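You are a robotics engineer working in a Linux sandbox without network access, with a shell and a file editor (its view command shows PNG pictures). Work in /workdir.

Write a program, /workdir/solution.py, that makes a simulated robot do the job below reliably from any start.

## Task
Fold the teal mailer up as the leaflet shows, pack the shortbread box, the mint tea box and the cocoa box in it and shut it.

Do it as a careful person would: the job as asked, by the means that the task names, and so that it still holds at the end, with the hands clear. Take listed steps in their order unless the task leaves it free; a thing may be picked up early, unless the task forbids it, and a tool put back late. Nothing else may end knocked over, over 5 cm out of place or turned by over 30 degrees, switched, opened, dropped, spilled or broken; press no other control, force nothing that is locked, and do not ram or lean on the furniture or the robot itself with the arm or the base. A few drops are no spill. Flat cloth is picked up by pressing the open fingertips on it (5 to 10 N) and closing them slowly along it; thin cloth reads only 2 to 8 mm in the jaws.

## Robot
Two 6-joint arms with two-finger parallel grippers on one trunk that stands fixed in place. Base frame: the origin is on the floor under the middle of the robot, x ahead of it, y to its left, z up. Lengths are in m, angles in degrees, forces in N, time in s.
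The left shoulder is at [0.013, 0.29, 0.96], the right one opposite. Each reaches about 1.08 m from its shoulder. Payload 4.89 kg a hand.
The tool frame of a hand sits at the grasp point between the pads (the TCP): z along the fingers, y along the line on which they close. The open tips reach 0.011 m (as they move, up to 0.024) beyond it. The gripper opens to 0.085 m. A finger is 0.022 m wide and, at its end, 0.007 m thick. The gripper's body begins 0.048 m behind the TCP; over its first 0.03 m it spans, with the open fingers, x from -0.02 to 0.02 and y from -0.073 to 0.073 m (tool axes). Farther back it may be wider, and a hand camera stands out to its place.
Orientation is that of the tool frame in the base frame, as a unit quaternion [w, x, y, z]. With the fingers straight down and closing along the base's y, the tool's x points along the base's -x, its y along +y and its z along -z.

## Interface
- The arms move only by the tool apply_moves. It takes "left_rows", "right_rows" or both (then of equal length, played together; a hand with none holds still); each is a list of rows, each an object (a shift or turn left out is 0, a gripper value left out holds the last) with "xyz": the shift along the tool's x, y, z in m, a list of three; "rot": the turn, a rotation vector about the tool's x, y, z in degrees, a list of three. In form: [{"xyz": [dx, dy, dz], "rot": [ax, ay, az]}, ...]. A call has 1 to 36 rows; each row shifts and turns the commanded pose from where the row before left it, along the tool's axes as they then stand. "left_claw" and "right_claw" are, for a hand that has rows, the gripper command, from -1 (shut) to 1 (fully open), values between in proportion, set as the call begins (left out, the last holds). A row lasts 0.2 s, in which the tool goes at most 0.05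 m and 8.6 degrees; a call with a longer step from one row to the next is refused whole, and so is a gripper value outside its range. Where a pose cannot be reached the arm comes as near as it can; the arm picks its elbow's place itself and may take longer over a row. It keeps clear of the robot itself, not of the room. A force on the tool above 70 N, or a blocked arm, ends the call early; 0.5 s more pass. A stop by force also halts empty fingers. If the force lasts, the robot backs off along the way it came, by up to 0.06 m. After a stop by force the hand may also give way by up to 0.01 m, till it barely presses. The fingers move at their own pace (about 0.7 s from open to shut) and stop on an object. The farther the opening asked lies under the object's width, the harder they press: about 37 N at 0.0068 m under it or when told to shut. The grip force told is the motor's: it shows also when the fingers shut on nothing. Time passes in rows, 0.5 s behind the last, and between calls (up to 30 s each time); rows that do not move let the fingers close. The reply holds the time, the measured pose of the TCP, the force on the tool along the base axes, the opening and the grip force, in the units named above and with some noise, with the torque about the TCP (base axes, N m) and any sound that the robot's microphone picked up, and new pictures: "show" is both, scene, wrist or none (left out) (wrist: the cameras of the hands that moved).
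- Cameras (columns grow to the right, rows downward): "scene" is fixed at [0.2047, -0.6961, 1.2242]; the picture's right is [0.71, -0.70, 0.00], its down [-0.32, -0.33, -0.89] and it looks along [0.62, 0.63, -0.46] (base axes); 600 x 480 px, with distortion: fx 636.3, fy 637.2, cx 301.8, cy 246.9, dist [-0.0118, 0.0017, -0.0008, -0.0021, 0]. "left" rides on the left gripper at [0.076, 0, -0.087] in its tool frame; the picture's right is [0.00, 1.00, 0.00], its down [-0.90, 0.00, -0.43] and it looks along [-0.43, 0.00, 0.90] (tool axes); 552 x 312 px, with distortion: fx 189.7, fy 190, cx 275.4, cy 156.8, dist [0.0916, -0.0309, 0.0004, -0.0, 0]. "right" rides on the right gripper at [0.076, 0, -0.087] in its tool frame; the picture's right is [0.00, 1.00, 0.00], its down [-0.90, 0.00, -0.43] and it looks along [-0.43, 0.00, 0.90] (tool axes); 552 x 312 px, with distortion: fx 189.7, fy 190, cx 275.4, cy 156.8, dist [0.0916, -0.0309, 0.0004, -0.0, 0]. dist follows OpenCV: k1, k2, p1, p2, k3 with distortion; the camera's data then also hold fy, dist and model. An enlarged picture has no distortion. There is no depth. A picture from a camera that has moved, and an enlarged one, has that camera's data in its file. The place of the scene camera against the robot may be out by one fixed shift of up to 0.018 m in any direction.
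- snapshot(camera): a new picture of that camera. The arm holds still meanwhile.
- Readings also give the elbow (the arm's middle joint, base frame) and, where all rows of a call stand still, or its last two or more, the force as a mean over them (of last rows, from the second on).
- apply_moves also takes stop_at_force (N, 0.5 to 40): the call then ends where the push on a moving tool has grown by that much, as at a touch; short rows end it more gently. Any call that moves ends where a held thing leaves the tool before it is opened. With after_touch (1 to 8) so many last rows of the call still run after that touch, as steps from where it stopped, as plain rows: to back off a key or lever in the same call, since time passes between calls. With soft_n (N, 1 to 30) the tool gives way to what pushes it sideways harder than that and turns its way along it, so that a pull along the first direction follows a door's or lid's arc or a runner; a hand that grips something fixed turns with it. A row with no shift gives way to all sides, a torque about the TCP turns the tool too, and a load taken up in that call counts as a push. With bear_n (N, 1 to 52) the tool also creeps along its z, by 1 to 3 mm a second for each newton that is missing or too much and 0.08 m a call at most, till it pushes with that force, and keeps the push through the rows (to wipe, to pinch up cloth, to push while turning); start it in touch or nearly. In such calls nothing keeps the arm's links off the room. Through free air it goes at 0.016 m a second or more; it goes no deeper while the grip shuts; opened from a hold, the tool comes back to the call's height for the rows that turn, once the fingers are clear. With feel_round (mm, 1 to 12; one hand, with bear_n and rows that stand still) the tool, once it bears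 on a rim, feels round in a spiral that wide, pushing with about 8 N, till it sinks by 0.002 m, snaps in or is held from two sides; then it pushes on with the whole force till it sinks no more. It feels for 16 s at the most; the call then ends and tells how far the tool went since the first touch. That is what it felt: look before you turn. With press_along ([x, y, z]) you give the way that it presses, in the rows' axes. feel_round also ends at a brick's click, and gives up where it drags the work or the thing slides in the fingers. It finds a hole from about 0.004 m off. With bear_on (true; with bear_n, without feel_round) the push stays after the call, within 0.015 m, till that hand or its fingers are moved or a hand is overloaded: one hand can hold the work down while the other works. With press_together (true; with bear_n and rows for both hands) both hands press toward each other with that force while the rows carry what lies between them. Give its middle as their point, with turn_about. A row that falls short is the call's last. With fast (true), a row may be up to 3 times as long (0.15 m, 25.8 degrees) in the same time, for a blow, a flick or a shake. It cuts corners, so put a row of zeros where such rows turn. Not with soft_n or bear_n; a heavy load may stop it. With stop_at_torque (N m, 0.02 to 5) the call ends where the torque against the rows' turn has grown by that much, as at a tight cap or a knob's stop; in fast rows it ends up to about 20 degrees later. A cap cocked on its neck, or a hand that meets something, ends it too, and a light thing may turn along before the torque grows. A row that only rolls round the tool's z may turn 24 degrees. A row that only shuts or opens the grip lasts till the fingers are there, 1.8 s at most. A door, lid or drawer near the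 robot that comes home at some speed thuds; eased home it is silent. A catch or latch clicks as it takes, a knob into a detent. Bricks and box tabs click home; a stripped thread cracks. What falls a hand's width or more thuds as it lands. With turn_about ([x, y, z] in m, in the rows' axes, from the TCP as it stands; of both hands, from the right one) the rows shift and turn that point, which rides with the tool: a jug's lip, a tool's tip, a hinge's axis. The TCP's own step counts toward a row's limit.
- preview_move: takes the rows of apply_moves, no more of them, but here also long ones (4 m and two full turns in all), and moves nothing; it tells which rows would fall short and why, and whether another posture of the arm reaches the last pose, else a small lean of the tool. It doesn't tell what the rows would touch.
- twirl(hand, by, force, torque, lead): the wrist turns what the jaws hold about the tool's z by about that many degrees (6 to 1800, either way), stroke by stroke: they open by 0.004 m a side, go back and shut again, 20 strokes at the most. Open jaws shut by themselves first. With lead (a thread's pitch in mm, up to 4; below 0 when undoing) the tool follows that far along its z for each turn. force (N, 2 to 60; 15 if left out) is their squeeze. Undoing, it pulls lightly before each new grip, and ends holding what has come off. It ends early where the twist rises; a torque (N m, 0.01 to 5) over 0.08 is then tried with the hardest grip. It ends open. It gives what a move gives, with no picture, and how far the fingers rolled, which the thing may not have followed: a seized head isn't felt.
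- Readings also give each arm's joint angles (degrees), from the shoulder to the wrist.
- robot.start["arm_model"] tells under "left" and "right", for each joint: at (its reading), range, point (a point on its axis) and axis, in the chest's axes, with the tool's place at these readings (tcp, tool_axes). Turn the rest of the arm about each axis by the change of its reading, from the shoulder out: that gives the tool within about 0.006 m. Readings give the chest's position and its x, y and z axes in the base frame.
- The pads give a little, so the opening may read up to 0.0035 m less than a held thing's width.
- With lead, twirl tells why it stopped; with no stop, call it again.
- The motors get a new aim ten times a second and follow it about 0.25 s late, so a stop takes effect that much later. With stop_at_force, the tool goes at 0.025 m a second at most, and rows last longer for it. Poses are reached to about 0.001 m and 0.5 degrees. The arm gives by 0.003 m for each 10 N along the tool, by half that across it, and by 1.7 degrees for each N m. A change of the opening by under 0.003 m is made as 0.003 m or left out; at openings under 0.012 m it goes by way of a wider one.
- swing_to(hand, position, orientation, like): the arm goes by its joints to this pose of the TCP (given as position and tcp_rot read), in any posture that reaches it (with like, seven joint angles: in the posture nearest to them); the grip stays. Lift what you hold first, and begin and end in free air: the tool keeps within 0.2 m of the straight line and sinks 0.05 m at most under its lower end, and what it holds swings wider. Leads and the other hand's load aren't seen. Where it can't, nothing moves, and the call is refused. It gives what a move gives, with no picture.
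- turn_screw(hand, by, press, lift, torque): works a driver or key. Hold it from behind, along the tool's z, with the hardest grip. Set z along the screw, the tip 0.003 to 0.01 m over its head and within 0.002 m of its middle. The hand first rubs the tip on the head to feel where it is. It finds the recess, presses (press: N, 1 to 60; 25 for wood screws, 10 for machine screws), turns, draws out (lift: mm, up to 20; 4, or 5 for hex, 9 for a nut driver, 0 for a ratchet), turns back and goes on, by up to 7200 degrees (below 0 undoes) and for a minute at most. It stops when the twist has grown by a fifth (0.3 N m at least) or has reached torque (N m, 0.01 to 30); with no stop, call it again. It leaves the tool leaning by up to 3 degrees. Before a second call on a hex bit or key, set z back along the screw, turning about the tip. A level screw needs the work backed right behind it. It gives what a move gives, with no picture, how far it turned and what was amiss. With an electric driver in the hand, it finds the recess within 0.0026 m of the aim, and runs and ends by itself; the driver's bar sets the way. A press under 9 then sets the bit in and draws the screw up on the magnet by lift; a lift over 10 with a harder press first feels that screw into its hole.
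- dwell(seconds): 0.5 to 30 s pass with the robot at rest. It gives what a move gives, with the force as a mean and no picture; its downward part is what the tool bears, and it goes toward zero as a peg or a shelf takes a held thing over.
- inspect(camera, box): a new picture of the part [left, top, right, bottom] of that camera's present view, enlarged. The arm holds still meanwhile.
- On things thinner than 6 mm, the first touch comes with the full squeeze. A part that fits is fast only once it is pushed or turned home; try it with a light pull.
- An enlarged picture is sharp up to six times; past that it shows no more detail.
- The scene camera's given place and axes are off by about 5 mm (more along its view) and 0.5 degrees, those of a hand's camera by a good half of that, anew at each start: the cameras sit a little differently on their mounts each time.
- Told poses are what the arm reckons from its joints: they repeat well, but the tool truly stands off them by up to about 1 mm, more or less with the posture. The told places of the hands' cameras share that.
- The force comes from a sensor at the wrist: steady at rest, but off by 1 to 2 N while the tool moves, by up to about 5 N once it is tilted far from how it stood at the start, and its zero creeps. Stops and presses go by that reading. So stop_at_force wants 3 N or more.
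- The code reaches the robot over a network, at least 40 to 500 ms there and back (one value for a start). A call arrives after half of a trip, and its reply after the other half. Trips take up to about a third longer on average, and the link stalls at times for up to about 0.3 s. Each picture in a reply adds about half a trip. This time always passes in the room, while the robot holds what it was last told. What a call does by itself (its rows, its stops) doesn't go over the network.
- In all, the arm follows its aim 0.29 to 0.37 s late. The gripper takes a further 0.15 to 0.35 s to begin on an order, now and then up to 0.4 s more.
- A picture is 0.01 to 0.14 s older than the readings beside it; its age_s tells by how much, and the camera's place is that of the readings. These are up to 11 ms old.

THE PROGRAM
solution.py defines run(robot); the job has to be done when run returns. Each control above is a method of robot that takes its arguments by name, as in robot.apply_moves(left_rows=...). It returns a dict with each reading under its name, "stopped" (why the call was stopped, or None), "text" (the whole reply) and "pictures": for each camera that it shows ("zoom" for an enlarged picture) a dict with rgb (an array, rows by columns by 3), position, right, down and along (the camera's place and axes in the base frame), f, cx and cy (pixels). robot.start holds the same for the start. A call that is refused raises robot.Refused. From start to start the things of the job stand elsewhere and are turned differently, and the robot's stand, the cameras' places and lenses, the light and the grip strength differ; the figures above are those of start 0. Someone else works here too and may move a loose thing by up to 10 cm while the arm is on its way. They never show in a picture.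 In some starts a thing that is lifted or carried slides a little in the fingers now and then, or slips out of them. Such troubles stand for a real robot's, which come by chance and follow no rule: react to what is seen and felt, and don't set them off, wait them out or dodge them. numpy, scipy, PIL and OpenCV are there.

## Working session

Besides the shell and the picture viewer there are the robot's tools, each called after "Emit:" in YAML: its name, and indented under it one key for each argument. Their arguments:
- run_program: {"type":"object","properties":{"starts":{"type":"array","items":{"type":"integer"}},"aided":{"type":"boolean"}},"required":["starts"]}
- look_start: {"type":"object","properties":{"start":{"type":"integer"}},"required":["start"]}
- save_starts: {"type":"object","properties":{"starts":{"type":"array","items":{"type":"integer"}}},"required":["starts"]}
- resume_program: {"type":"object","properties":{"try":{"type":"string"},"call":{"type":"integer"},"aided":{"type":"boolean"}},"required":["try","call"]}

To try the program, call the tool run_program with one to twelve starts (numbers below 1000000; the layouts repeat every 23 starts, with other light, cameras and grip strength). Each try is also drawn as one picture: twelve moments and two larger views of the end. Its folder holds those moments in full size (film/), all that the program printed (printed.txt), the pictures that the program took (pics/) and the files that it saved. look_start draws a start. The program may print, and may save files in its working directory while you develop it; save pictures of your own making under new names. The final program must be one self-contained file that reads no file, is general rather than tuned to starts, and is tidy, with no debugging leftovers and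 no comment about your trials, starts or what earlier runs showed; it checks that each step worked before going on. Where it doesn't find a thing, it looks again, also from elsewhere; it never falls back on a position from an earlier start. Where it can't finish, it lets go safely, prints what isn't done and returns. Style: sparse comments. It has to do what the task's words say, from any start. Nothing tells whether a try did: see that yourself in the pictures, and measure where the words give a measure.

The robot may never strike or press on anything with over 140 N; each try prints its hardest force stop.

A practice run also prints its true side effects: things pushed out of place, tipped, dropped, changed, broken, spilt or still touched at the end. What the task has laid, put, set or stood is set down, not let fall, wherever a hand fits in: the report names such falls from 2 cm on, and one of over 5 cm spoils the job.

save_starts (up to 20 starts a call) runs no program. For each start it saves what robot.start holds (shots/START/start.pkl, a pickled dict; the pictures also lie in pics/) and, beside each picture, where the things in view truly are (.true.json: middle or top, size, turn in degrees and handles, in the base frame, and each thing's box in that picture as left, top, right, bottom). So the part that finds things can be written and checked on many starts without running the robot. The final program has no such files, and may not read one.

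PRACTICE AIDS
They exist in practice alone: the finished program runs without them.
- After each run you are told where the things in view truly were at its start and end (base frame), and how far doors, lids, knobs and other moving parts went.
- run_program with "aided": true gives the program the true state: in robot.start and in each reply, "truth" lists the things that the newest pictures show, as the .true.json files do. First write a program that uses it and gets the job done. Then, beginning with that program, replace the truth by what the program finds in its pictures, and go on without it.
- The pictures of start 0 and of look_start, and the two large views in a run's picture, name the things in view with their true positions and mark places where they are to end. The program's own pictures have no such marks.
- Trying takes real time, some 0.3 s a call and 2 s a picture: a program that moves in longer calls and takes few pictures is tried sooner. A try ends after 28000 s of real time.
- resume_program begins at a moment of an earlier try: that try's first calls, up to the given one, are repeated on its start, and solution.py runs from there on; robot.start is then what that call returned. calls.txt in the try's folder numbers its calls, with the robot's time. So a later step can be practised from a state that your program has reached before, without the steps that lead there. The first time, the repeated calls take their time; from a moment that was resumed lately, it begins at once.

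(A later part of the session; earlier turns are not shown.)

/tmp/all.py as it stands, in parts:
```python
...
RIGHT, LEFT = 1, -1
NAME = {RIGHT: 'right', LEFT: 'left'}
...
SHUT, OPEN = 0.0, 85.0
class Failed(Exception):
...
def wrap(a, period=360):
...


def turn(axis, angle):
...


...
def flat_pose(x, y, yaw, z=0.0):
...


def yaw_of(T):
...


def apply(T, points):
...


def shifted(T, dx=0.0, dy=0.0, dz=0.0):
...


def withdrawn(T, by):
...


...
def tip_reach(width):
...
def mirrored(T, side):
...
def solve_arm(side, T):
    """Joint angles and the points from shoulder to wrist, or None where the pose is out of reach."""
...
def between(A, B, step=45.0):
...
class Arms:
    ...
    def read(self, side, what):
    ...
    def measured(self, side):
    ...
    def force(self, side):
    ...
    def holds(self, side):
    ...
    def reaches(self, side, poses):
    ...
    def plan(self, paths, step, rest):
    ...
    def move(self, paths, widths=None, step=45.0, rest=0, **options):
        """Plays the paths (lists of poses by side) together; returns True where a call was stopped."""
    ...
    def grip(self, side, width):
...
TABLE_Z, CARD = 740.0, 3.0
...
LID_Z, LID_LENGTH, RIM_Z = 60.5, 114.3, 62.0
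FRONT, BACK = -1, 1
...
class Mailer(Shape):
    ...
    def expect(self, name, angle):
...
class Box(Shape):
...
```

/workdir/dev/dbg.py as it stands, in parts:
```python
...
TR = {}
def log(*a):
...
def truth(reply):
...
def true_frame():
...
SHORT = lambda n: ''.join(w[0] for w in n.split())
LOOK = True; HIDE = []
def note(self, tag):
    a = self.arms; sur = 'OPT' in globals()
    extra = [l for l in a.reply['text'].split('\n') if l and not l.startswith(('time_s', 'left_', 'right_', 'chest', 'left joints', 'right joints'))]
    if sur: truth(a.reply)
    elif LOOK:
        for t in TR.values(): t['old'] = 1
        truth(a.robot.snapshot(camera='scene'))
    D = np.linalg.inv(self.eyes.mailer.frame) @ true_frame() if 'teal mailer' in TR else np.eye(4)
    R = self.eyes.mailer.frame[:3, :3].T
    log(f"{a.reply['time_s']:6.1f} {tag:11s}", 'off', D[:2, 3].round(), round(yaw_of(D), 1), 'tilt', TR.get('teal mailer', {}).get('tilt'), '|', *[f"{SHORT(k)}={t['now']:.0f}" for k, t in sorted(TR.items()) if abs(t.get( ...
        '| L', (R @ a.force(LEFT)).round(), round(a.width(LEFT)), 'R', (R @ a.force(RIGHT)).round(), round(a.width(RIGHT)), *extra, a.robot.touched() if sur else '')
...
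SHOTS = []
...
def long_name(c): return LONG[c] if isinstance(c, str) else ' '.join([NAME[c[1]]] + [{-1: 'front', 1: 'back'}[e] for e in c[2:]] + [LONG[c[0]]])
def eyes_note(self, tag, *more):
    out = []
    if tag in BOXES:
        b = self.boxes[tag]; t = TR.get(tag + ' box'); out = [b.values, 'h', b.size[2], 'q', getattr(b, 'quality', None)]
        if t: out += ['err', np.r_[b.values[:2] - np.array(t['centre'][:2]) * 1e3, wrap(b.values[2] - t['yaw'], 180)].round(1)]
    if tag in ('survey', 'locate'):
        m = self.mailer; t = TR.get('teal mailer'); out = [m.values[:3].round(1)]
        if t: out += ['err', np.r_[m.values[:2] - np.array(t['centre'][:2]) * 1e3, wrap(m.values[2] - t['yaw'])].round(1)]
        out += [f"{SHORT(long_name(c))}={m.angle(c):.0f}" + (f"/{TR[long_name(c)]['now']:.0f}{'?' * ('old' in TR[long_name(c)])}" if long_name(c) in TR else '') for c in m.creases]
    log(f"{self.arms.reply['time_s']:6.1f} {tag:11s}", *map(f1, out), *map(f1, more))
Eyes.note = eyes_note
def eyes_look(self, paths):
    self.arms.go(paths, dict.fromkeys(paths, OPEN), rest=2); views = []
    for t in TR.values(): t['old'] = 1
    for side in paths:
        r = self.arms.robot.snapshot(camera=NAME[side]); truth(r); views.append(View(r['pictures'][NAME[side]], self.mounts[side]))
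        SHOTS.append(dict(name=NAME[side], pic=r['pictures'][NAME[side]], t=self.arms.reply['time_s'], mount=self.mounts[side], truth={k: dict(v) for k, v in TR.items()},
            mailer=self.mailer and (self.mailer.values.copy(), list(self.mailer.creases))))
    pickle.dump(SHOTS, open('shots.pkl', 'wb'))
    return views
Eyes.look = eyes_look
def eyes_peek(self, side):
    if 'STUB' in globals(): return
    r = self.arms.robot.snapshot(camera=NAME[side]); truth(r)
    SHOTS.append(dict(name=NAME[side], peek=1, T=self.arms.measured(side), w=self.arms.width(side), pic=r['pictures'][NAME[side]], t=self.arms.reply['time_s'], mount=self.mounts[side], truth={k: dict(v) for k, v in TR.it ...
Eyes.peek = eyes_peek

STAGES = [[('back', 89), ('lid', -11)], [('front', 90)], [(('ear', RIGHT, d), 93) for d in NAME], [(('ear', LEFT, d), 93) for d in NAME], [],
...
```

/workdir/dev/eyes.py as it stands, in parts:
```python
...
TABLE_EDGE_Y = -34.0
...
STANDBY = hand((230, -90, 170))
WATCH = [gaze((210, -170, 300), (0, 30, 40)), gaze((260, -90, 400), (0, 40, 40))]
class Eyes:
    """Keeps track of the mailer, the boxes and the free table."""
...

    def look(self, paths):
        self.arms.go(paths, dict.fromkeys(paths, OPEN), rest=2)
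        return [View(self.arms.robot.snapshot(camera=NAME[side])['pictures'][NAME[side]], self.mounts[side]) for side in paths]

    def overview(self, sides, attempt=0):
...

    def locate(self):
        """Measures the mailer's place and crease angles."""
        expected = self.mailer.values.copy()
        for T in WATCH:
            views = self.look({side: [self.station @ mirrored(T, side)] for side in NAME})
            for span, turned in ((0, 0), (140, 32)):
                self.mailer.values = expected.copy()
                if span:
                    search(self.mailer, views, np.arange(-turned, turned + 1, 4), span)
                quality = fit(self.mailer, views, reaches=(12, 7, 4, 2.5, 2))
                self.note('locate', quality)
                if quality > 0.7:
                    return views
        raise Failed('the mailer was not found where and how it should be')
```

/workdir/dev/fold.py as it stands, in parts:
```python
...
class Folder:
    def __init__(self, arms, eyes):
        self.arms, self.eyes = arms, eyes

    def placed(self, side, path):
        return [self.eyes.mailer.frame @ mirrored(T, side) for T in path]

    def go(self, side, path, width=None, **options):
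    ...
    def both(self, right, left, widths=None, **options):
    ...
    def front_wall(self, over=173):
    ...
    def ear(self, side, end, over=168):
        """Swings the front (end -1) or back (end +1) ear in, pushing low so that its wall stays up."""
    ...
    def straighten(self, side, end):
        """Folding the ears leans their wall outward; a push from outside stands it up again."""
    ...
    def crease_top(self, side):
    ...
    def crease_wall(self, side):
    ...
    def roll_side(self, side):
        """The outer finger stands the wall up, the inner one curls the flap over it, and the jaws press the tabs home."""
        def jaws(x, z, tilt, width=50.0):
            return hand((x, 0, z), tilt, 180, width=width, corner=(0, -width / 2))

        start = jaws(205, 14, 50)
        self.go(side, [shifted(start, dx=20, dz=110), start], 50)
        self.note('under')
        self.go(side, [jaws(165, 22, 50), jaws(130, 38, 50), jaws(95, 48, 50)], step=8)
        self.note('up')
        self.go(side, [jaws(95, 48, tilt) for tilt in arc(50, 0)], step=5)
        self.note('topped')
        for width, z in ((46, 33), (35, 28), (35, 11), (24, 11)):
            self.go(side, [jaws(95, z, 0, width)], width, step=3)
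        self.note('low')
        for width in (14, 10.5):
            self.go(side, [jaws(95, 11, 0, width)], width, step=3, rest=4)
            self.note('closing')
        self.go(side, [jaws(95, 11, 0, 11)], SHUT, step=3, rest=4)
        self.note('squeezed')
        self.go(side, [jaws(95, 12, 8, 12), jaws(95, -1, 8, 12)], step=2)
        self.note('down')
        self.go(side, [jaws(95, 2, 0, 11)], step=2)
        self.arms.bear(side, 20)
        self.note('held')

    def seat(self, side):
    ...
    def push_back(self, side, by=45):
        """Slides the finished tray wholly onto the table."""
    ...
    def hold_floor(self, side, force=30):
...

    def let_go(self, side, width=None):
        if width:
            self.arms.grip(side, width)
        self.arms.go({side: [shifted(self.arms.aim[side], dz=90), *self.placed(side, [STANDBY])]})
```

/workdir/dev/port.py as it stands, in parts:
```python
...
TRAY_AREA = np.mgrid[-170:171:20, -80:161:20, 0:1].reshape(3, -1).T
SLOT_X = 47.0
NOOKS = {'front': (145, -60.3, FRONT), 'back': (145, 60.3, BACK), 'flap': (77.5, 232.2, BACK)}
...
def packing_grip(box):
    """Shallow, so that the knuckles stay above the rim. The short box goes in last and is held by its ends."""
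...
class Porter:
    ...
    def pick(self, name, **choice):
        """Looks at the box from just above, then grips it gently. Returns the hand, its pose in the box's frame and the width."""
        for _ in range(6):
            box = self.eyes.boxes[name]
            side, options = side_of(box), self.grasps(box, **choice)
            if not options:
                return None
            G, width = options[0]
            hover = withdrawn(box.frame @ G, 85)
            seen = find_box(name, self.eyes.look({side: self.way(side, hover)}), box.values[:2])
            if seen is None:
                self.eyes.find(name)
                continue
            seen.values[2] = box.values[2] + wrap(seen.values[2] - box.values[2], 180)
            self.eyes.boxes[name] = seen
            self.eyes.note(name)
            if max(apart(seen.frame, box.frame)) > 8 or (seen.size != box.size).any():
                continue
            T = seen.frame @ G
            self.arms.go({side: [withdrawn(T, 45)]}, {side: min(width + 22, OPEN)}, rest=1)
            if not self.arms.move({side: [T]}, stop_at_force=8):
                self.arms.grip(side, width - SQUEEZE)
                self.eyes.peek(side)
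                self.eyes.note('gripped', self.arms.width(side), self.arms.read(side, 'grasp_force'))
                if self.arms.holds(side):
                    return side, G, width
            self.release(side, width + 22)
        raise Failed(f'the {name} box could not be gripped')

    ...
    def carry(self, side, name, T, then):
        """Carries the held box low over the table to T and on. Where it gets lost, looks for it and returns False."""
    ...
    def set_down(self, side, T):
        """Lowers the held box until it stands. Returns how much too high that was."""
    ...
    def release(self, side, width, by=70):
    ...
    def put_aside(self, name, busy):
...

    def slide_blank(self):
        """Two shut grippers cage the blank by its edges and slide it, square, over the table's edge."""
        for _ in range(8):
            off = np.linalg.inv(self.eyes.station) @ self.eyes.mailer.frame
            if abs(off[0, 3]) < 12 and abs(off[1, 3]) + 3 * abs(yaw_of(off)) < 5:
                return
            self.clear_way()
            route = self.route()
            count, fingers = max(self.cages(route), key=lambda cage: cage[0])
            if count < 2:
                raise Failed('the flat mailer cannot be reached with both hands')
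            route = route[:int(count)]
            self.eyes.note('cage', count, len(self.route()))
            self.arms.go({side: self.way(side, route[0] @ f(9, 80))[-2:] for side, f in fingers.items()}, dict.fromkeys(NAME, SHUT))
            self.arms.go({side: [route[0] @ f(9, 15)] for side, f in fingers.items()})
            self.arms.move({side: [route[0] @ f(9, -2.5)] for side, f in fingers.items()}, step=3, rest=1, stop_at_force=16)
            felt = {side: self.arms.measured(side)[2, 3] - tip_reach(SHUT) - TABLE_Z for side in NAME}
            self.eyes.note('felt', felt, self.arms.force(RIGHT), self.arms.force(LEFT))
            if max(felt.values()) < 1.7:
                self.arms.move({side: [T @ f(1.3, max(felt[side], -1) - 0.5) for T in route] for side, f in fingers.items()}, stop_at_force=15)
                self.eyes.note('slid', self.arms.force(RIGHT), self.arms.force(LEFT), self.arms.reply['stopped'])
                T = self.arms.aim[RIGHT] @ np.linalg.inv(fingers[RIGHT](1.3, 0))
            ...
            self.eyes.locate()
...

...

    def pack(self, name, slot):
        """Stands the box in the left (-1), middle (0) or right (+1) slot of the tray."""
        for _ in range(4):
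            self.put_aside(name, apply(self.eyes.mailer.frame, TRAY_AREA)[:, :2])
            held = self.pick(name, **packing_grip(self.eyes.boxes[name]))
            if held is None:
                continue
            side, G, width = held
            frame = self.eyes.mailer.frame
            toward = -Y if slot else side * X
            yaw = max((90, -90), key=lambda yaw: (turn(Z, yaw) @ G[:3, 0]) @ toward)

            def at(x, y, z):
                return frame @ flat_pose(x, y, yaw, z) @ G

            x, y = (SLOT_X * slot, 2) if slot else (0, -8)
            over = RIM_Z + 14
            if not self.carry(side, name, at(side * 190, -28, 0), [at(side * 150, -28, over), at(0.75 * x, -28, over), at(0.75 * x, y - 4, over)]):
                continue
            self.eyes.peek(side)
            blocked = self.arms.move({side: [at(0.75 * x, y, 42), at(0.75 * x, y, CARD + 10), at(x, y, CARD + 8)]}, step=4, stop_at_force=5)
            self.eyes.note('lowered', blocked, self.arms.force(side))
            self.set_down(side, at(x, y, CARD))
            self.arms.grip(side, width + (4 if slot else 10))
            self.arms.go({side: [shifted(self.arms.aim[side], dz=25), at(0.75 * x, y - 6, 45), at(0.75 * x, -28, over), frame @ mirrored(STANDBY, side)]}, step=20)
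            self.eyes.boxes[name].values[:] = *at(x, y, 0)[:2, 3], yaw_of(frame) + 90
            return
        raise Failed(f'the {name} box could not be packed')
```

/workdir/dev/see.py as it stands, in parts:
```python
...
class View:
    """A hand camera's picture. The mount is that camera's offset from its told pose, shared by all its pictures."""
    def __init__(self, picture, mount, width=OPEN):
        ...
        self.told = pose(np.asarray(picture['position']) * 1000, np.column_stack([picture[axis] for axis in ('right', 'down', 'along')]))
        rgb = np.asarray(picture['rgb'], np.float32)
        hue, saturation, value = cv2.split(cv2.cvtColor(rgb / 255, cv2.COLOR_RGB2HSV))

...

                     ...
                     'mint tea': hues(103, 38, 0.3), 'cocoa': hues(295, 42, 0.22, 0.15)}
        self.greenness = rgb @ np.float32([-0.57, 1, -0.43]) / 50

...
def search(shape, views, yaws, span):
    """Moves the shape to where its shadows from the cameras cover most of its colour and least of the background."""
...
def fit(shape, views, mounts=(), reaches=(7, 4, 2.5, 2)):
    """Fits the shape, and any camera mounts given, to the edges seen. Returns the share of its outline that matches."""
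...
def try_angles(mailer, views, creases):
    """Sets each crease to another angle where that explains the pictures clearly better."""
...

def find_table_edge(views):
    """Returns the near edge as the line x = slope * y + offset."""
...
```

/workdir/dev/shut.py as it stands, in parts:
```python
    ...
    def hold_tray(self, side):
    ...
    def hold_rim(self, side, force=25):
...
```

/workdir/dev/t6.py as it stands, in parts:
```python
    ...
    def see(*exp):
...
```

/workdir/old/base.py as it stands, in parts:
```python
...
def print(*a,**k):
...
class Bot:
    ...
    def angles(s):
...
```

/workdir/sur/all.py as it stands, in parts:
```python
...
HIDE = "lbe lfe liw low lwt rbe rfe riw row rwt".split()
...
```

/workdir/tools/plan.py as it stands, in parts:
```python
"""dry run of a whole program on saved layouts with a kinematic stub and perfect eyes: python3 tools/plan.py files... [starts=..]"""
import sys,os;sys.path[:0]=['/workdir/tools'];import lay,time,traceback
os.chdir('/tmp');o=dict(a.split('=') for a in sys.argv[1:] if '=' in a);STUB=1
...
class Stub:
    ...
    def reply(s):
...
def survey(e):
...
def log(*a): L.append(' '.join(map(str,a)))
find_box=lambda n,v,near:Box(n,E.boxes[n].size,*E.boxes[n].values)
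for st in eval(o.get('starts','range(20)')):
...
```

```bash
cd /workdir; cat > /tmp/e.py <<'E'
import sys;sys.path[:0]=['/workdir/tools'];from ed import sub
# ---- seeing
sub('dev/see.py',("""def find_table_edge(views):""","""def has_slid(before, after):
    \"\"\"Compares the print on a held box in two pictures.\"\"\"
    x, y = int(before.lens['cx']), int(before.lens['cy'])
    score = cv2.matchTemplate(after.rgb[y:y + 68, x - 32:x + 32], before.rgb[y + 6:y + 62, x - 28:x + 28], cv2.TM_CCOEFF_NORMED)
    return score.max() < 0.55 or np.abs(np.subtract(np.unravel_index(score.argmax(), score.shape), (6, 4))).max() > 2


def find_table_edge(views):"""),
("""        rgb = np.asarray(picture['rgb'], np.float32)
        hue, saturation, value = cv2.split(cv2.cvtColor(rgb / 255""","""        self.rgb = np.asarray(picture['rgb'], np.float32)
        hue, saturation, value = cv2.split(cv2.cvtColor(self.rgb / 255"""),
("self.greenness = rgb @","self.greenness = self.rgb @"))
s=open('/workdir/dev/eyes.py').read()
s=s.replace("""    def look(self, paths):
        self.arms.go(paths, dict.fromkeys(paths, OPEN), rest=2)
        return [View(self.arms.robot.snapshot(camera=NAME[side])['pictures'][NAME[side]], self.mounts[side]) for side in paths]
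""","""    def glance(self, side):
        return View(self.arms.robot.snapshot(camera=NAME[side])['pictures'][NAME[side]], self.mounts[side], self.arms.width(side))

    def look(self, paths):
        self.arms.go(paths, dict.fromkeys(paths, OPEN), rest=2)
        return [self.glance(side) for side in paths]
""")
s=s[:s.index("    def locate(self")]+'''    def locate(self, doubtful=()):
        """Measures the mailer's place and crease angles. The doubtful creases may be far from what is expected."""
        expected = self.mailer.values.copy()
        for T in WATCH:
            views = self.look({side: [self.station @ mirrored(T, side)] for side in NAME})
            for span, turned in ((0, 0), (140, 32)):
                self.mailer.values = expected.copy()
                if span:
                    search(self.mailer, views, np.arange(-turned, turned + 1, 4), span)
                fit(self.mailer, views, reaches=(12, 7, 4))
                try_angles(self.mailer, views, doubtful)
                quality = fit(self.mailer, views)
                self.note('locate', quality)
                if quality > 0.7:
                    return views
        raise Failed('the mailer was not found where and how it should be')
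'''
open('/workdir/dev/eyes.py','w').write(s)
# ---- porter
sub('dev/port.py',("SLOT_X = 47.0","SLOT_X = 48.0"),
("""        self.arms, self.eyes = arms, eyes

    def clearance""","""        self.arms, self.eyes = arms, eyes
        self.gripped, self.felt = None, dict.fromkeys(NAME, 0.3)

    def clearance"""),
("""                self.eyes.peek(side)
                self.eyes.note('gripped', self.arms.width(side), self.arms.read(side, 'grasp_force'))
                if self.arms.holds(side):
                    return side, G, width
""","""                self.gripped, held = self.eyes.glance(side), Box(name, seen.size, *seen.values)
                quality = fit(held, [self.gripped], reaches=(12, 7, 4, 2))
                self.eyes.note('gripped', self.arms.width(side), self.arms.read(side, 'grasp_force'), quality, (held.values - seen.values)[:2] @ T[:2, 0])
                if self.arms.holds(side) and quality > 0.4 and abs((held.values - seen.values)[:2] @ T[:2, 0]) < 4.5:
                    return side, G, width
"""),
("""            felt = {side: self.arms.measured(side)[2, 3] - tip_reach(SHUT) - TABLE_Z for side in NAME}
            self.eyes.note('felt', felt, self.arms.force(RIGHT), self.arms.force(LEFT))
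            if max(felt.values()) < 1.7:
                self.arms.move({side: [T @ f(1.3, max(felt[side], -1) - 0.5) for T in route] for side, f in fingers.items()}, stop_at_force=15)
""","""            felt = {side: self.arms.measured(side)[2, 3] - tip_reach(SHUT) - TABLE_Z for side in NAME}
            self.eyes.note('felt', felt, self.arms.force(RIGHT), self.arms.force(LEFT))
            if max(felt.values()) < 1.7:
                self.arms.move({side: self.skim(side, [T @ f(1.3, 0) for T in route], felt[side]) for side, f in fingers.items()}, stop_at_force=15)
"""),
("""    def slide_blank(self):""","""    def skim(self, side, path, felt):
        \"\"\"Keeps a fingertip down on the table, but just above it while it has yet to come in over the edge.\"\"\"
        inside = apply(np.linalg.inv(self.eyes.station), [T[:3, 3] for T in path])[:, 1] - TABLE_EDGE_Y
        if inside[0] > 5:
            self.felt[side] = max(felt, -1)
        coming = [here < 15 and inside[k:].max() > max(here, -18) + 0.5 for k, here in enumerate(inside)]
        return [shifted(T, dz=self.felt[side] + (1.0 if high else -0.5)) for T, high in zip(path, coming)]

    def slide_blank(self):"""),
("for _ in range(8):\n            off","for _ in range(12):\n            off"))
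s=open('/workdir/dev/port.py').read()
s=s[:s.index("    def pack(self")]+'''    def pack(self, name, slot):
        """Stands the box in the left (-1), middle (0) or right (+1) slot of the tray, coming in from the front to miss the wings."""
        for nudge in (0, 0, 2.5, -2.5, 0, 0):
            self.put_aside(name, apply(self.eyes.mailer.frame, TRAY_AREA)[:, :2])
            held = self.pick(name, **packing_grip(self.eyes.boxes[name]))
            if held is None:
                continue
            side, G, width = held
            frame, home = self.eyes.mailer.frame, self.arms.aim[side]
            yaw = max((90, -90), key=lambda yaw: (turn(Z, yaw) @ G[:3, 0]) @ (-Y if slot else side * X))

            def at(x, y, z):
                return frame @ flat_pose(x, y, yaw, z) @ G

            x, y, front, over = (SLOT_X * slot, 2, -32, RIM_Z + 16) if slot else (nudge, -8, -58, RIM_Z + 16)
            inner = 0.75 * x if slot else x
            door = [at(side * 150, front, over), at(inner, front, over), at(inner, y - 4, over)]
            if not self.carry(side, name, at(side * 190, -32, 0), door):
                continue
            slid = has_slid(self.gripped, self.eyes.glance(side))
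            blocked = slid or self.arms.move({side: [at(inner, y, 42), at(inner, y, CARD + 10), at(x, y, CARD + 8)]}, step=4, stop_at_force=5)
            self.eyes.note('lowered', slid, blocked, self.arms.force(side), self.arms.reply['stopped'])
            leave = [at(inner, y - 6, 45), *door[::-1]]
            if not blocked and self.set_down(side, at(x, y, CARD)) < 5:
                self.arms.grip(side, width + (4 if slot else 10))
                self.arms.go({side: [shifted(self.arms.aim[side], dz=25), *leave, frame @ mirrored(STANDBY, side)]}, step=20)
                self.eyes.boxes[name].values[:] = *at(x, y, 0)[:2, 3], yaw_of(frame) + 90
                return
            self.arms.move({side: [*leave[slid:], at(side * 200, -32, over), shifted(home, dz=60), shifted(home, dz=24)]}, step=20)
            self.set_down(side, home)
            self.release(side, width + 22, 85)
            self.eyes.locate()
        raise Failed(f'the {name} box could not be packed')
'''
open('/workdir/dev/port.py','w').write(s)
# ---- folding
sub('dev/fold.py',
("""        self.note('squeezed')
""","""        self.note('squeezed')
        if not 6 < self.arms.width(side) < 15:
            raise Failed(f'the {NAME[side]} wall did not roll over')
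"""),
("""    def let_go(self, side, width=None):""","""    def back_off(self):
        \"\"\"Frees both hands from wherever they are.\"\"\"
        for side in NAME:
            if self.arms.holds(side) and self.arms.width(side) > 4:
                self.arms.grip(side, min(self.arms.width(side) + 20, OPEN))
            for T in (withdrawn(self.arms.aim[side], 60), shifted(self.arms.aim[side], dz=60)):
                if self.arms.reaches(side, between(self.arms.aim[side], T) + [shifted(T, dz=50)]):
                    self.arms.move({side: [T, shifted(T, dz=50)]}, step=15)
                    break

    def let_go(self, side, width=None):"""))
sub('dev/dbg.py',
("""def eyes_look(self, paths):
    self.arms.go(paths, dict.fromkeys(paths, OPEN), rest=2); views = []
    for t in TR.values(): t['old'] = 1
    for side in paths:
        r = self.arms.robot.snapshot(camera=NAME[side]); truth(r); views.append(View(r['pictures'][NAME[side]], self.mounts[side]))
        SHOTS.append(dict(name=NAME[side], pic=r['pictures'][NAME[side]], t=self.arms.reply['time_s'], mount=self.mounts[side], truth={k: dict(v) for k, v in TR.items()},
            mailer=self.mailer and (self.mailer.values.copy(), list(self.mailer.creases))))
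    pickle.dump(SHOTS, open('shots.pkl', 'wb'))
    return views
Eyes.look = eyes_look
def eyes_peek(self, side):
    if 'STUB' in globals(): return
    r = self.arms.robot.snapshot(camera=NAME[side]); truth(r)
    SHOTS.append(dict(name=NAME[side], peek=1, T=self.arms.measured(side), w=self.arms.width(side), pic=r['pictures'][NAME[side]], t=self.arms.reply['time_s'], mount=self.mounts[side], truth={k: dict(v) for k, v in TR.items()}))
Eyes.peek = eyes_peek
""","""def eyes_glance(self, side):
    t = self.arms.reply['time_s']
    if not SHOTS or SHOTS[-1]['t'] != t:
        for v in TR.values(): v['old'] = 1
    r = self.arms.robot.snapshot(camera=NAME[side]); truth(r); w = self.arms.width(side)
    SHOTS.append(dict(name=NAME[side], pic=r['pictures'][NAME[side]], t=t, mount=self.mounts[side], truth={k: dict(v) for k, v in TR.items()}, peek=w < 80, T=self.arms.measured(side), w=w,
        mailer=self.mailer and (self.mailer.values.copy(), list(self.mailer.creases))))
    return View(r['pictures'][NAME[side]], self.mounts[side], w)
Eyes.glance = eyes_glance
def save(): pickle.dump(SHOTS, open('shots.pkl', 'wb'))
"""),
("LOOK = True; HIDE = []","LOOK = False; HIDE = []"))
E
python3 /tmp/e.py
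cat > dev/job.py <<'E'


# ---------------------------------------------------------------- the job

class Job:
    def __init__(self, robot):
        self.arms = Arms(robot)
        self.eyes = Eyes(self.arms)
        self.folder, self.porter = Folder(self.arms, self.eyes), Porter(self.arms, self.eyes)

    def angle(self, crease):
        return self.eyes.mailer.angle(crease)

    def lean(self):
        return 90 - self.angle('back') - self.angle('lid')

    def make(self, what, action, goals, also=None):
        """Repeats the action until the creases are seen at their goals, given as (angle, tolerance)."""
        for _ in range(2):
            try:
                action()
            except Failed as problem:
                self.eyes.note('PROBLEM', what, problem)
                self.folder.back_off()
            for crease, angle in {**(also or {}), **{crease: goal[0] for crease, goal in goals.items()}}.items():
                self.eyes.mailer.expect(crease, angle)
            self.eyes.locate(goals)
            if all(abs(self.angle(crease) - angle) <= tolerance for crease, (angle, tolerance) in goals.items()):
                return
            self.eyes.note('MISSED', what)
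        raise Failed(f'{what} did not stay folded')

    def walls(self):
        fold = self.folder

        def front():
            fold.front_wall()
            fold.let_go(LEFT)

        fold.both([STANDBY], [STANDBY])
        self.make('the back wall', fold.back_wall, {'back': (89, 12)}, {'lid': -10, **{('ear', side, BACK): -37 for side in NAME}})
        self.make('the front wall', front, {'front': (91, 12)}, {('ear', side, FRONT): -40 for side in NAME})

    def ears(self, side):
        fold = self.folder

        def action():
            fold.hold_floor(-side)
            for end in (FRONT, BACK):
                if self.angle(('ear', side, end)) < 78:
                    fold.ear(side, end)
            if side == LEFT:
                fold.straighten(side, BACK)
                fold.straighten(side, FRONT)
            fold.go(side, [STANDBY])
            fold.let_go(-side)

        self.make(f'the {NAME[side]} ears', action, {('ear', side, end): (94, 16) for end in (FRONT, BACK)},
                  {'front': 88, 'back': 88} if side == LEFT else {'front': self.angle('front') - 6, 'back': self.angle('back') - 8})

    def side_wall(self, side):
        fold = self.folder

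        def roll():
            if self.angle(('outer', side)) < 25:
                fold.crease_wall(side)
            else:
                fold.hold_floor(-side, 40)
            fold.roll_side(side)
            fold.let_go(side, 30)
            fold.seat(side)
            fold.let_go(side)
            fold.let_go(-side, 30)

        self.make(f'the top of the {NAME[side]} wall', lambda: fold.crease_top(side), {('top', side): (65, 20)})
        self.make(f'the {NAME[side]} wall', roll, {('outer', side): (90, 8), ('top', side): (95, 25)},
                  {('inner', side): 85, 'front': 89, 'back': 88, **{('ear', side, end): 90 for end in (FRONT, BACK)}})

    def lid_flaps(self):
        fold = self.folder

        def held(side, step):
            fold.hold_tray(-side)
            step(side, self.lean())
            fold.let_go(-side)

        fold.push_back(RIGHT)
        self.eyes.locate()
        self.make('the tuck flap', lambda: held(RIGHT, fold.tuck_flap), {'flap': (47, 18)})
        for side in NAME:
            self.make(f'the {NAME[side]} wing', lambda: held(side, fold.wing), {('wing', side): (96, 12)})

    def pack(self):
        for name, slot in (('shortbread', RIGHT), ('mint tea', LEFT), ('cocoa', 0)):
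            self.porter.pack(name, slot)
            self.eyes.locate()
            self.eyes.note('packed', name)

    def shut(self):
        fold = self.folder

        def action():
            fold.hold_rim(LEFT)
            fold.shut(RIGHT, self.lean())
            fold.let_go(RIGHT)
            fold.let_go(LEFT)

        self.make('the lid', action, {'lid': (89, 7), 'flap': (91, 15)})

    def do(self):
        self.eyes.survey()
        self.porter.slide_blank()
        self.walls()
        for side in (RIGHT, LEFT):
            self.ears(side)
        for side in (LEFT, RIGHT):
            self.side_wall(side)
        self.lid_flaps()
        self.pack()
        self.shut()
E
cat > dev/t7.py <<'E'

def run(robot):
    job = Job(robot); truth(robot.start)
    try: job.do(); log('DONE')
    except Failed as x: log('FAILED', x)
    finally:
        if 'STUB' not in globals(): save()
E
cat > /tmp/e.py <<'E'
import sys;sys.path[:0]=['/workdir/tools'];from ed import sub
sub('dev/dbg.py',("""    if tag in ('survey', 'locate'):""","""    if tag == 'packed' and more[0] + ' box' in TR:
        t = TR[more[0] + ' box']; out = [apply(np.linalg.inv(true_frame()), np.array(t['centre']) * 1e3).round(1), round(wrap(t['yaw'] - TR['teal mailer']['yaw'] - 90, 180)), 'tilt', t.get('tilt')]
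    if tag in ('survey', 'locate'):"""),
("""        out += [f"{SHORT(long_name(c))}={m.angle(c):.0f}" + (f"/{TR[long_name(c)]['now']:.0f}{'?' * ('old' in TR[long_name(c)])}" if long_name(c) in TR else '') for c in m.creases]
""","""        for c in m.creases:
            t = TR.get(long_name(c), {'old': 1}); now = (m.angle(c), t.get('now', 0) if 'old' not in t else SEEN.get(c, (0, 0))[1])
            if c not in SEEN or np.abs(np.subtract(now, SEEN[c])).max() > 2.5 or 'old' not in t and abs(now[0] - now[1]) > 6:
                SEEN[c] = now; out += [f"{SHORT(long_name(c))}={now[0]:.0f}" + (f"/{now[1]:.0f}" if 'old' not in t else '')]
"""),("def eyes_note(","SEEN = {}\ndef eyes_note("),
("""    D = np.linalg.inv(self.eyes.mailer.frame) @""","""    if not LOOK:
        R = self.eyes.mailer.frame[:3, :3].T
        return log(f"{a.reply['time_s']:6.1f} . {tag:11s}", 'L', (R @ a.force(LEFT)).round(), round(a.width(LEFT)), 'R', (R @ a.force(RIGHT)).round(), round(a.width(RIGHT)), *extra)
    D = np.linalg.inv(self.eyes.mailer.frame) @"""))
sub('tools/plan.py',("find_box=lambda","Eyes.glance=lambda *a:None;fit=lambda *a,**k:1;has_slid=lambda *a:False\nfind_box=lambda"))
E
python3 /tmp/e.py; ./mk.sh core shape see eyes port fold shut job dbg t7; python3 tools/plan.py core shape see eyes port fold shut job dbg t7 2>&1 | cut -c1-200
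```

```text
0 c m cage26/25 s m c DONE gap 55 y 498 robot 634 t 1.1
1 m s c cage36/35 s m c DONE gap 55 y 498 robot 651 t 1.3
2 c m cage26/25 s m c DONE gap 55 y 498 robot 639 t 1.1
3 m c cage13/12 s m c DONE gap 55 y 499 robot 636 t 1.1
4 c m cage43/67 cage26/26 s m c DONE gap 55 y 498 robot 655 t 1.2
5 c m s cage46/45 s m c DONE gap 55 y 498 robot 658 t 1.3
6 c m s cage23/22 s m c DONE gap 55 y 498 robot 649 t 1.3
7 m s c cage15/14 s m c DONE gap 55 y 498 robot 646 t 1.3
8 m c cage32/31 s m c DONE gap 55 y 499 robot 635 t 1.1
9 s m c cage49/73 cage26/26 s m c DONE gap 55 y 498 robot 669 t 1.4
10 c m cage16/15 s m c DONE gap 55 y 499 robot 632 t 1.1
11 s m c cage32/32 s m c DONE gap 55 y 498 robot 650 t 1.3
12 s m c cage44/43 s m c DONE gap 55 y 513 robot 658 t 1.3
13 c s m cage50/74 cage26/26 s m c DONE gap 55 y 529 robot 674 t 1.4
14 s m cage27/26 s m c DONE gap 55 y 498 robot 632 t 1.1
15 c m cage18/17 s m c DONE gap 55 y 498 robot 637 t 1.1
16 m c cage32/57 cage28/27 s m c DONE gap 55 y 498 robot 658 t 1.2
17 c m s cage30/54 cage26/26 s m c DONE gap 55 y 498 robot 671 t 1.4
18 c m s cage23/22 s m c DONE gap 55 y 530 robot 653 t 1.3
19 s m c cage14/13 s m c DONE gap 55 y 498 robot 644 t 1.2
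```

```bash
cd /workdir; cat > /tmp/m.py <<'E'
import sys,os;sys.argv=['x','core','shape','see','eyes','port','fold','shut','job','dbg','starts=[]']
exec(open('/workdir/tools/plan.py').read())
def table_gap(side,T,edge):
    P=np.vstack([solve_arm(side,T)[1],T[:3,3]-60*T[:3,2]]);out=[]
    for i in range(4):
        Q=np.linspace(P[i],P[i+1],12);dx=np.maximum(edge-Q[:,0],0);dz=np.maximum(Q[:,2]-740,0)+np.maximum(705-Q[:,2],0);out.append(np.hypot(dx,dz).min())
    return out
for st,edge in((0,570),(3,620)):
    L=[];r=Stub();j=Job(r);a=j.arms;G=[];plan=a.plan;print('edge',edge)
    def spy(paths,step,rest):
        tr=plan(paths,step,rest)
        for s,P in tr.items(): G.extend(table_gap(s,T,edge) for T in P if solve_arm(s,T))
        return tr
    a.plan=spy
    def wrapf(o,n):
        f=getattr(o,n)
        def g(*x,**k):
            G.clear();r.gap=999;t=r.t;v=f(*x,**k);print('  %-14s'%n,*[y for y in x if isinstance(y,(int,str))],np.min(G,0),'arms %.0f t %.0f'%(r.gap,r.t-t));return v
        setattr(o,n,g)
    for n in 'back_wall front_wall ear straighten crease_top crease_wall roll_side seat push_back tuck_flap wing shut'.split(): wrapf(j.folder,n)
    wrapf(j.porter,'pack');j.do()
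E
cp /tmp/m.py tools/margins.py; python3 tools/margins.py
```

```text
edge 570
  back_wall      [152. 152. 148.  57.] arms 55 t 38
  front_wall     [233. 233. 245.  73.] arms 100 t 26
  ear            1 -1 [216. 214. 182.  65.] arms 102 t 17
  ear            1 1 [171. 171. 169.  65.] arms 102 t 16
  ear            -1 -1 [197. 197. 182.  65.] arms 102 t 17
  ear            -1 1 [149. 149. 156.  65.] arms 102 t 16
  straighten     -1 1 [190. 190. 190.  84.] arms 128 t 7
  straighten     -1 -1 [221. 221. 204.  91.] arms 128 t 7
  crease_top     -1 [220. 220. 227.  80.] arms 79 t 24
  crease_wall    -1 [239. 239. 242.  81.] arms 164 t 18
  crease_top     1 [216. 216. 222.  80.] arms 79 t 24
  crease_wall    1 [232. 232. 238.  81.] arms 164 t 18
  push_back      1 [240. 240. 265.  84.] arms 137 t 8
  tuck_flap      1 [120. 120. 121. 178.] arms 151 t 21
  wing           1 [243. 243. 193. 126.] arms 134 t 27
  wing           -1 [216. 216. 193. 126.] arms 134 t 27
  pack           shortbread 1 [281. 281. 281. 100.] arms 198 t 27
  pack           mint tea -1 [282. 282. 282. 100.] arms 198 t 29
  pack           cocoa 0 [278. 278. 278.  96.] arms 154 t 30
  shut           1 [307. 307. 318. 143.] arms 119 t 31
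edge 620
  back_wall      [151. 151. 148.  57.] arms 55 t 38
  front_wall     [234. 234. 245.  73.] arms 100 t 26
  ear            1 -1 [215. 213. 182.  65.] arms 102 t 17
  ear            1 1 [171. 171. 169.  65.] arms 102 t 16
  ear            -1 -1 [198. 198. 182.  65.] arms 102 t 17
  ear            -1 1 [151. 151. 157.  65.] arms 102 t 16
  straighten     -1 1 [190. 190. 190.  84.] arms 128 t 7
  straighten     -1 -1 [223. 223. 204.  91.] arms 128 t 7
  crease_top     -1 [222. 222. 229.  80.] arms 79 t 24
  crease_wall    -1 [241. 241. 242.  81.] arms 164 t 18
  crease_top     1 [217. 217. 223.  80.] arms 79 t 24
  crease_wall    1 [233. 233. 239.  81.] arms 164 t 18
  push_back      1 [242. 242. 265.  84.] arms 137 t 8
  tuck_flap      1 [120. 120. 121. 178.] arms 151 t 21
  wing           1 [242. 242. 193. 126.] arms 134 t 27
  wing           -1 [217. 217. 193. 126.] arms 134 t 27
  pack           shortbread 1 [282. 282. 282. 100.] arms 198 t 28
  pack           mint tea -1 [282. 282. 282. 100.] arms 198 t 28
  pack           cocoa 0 [278. 278. 278.  96.] arms 154 t 32
  shut           1 [307. 307. 318. 143.] arms 119 t 31
```

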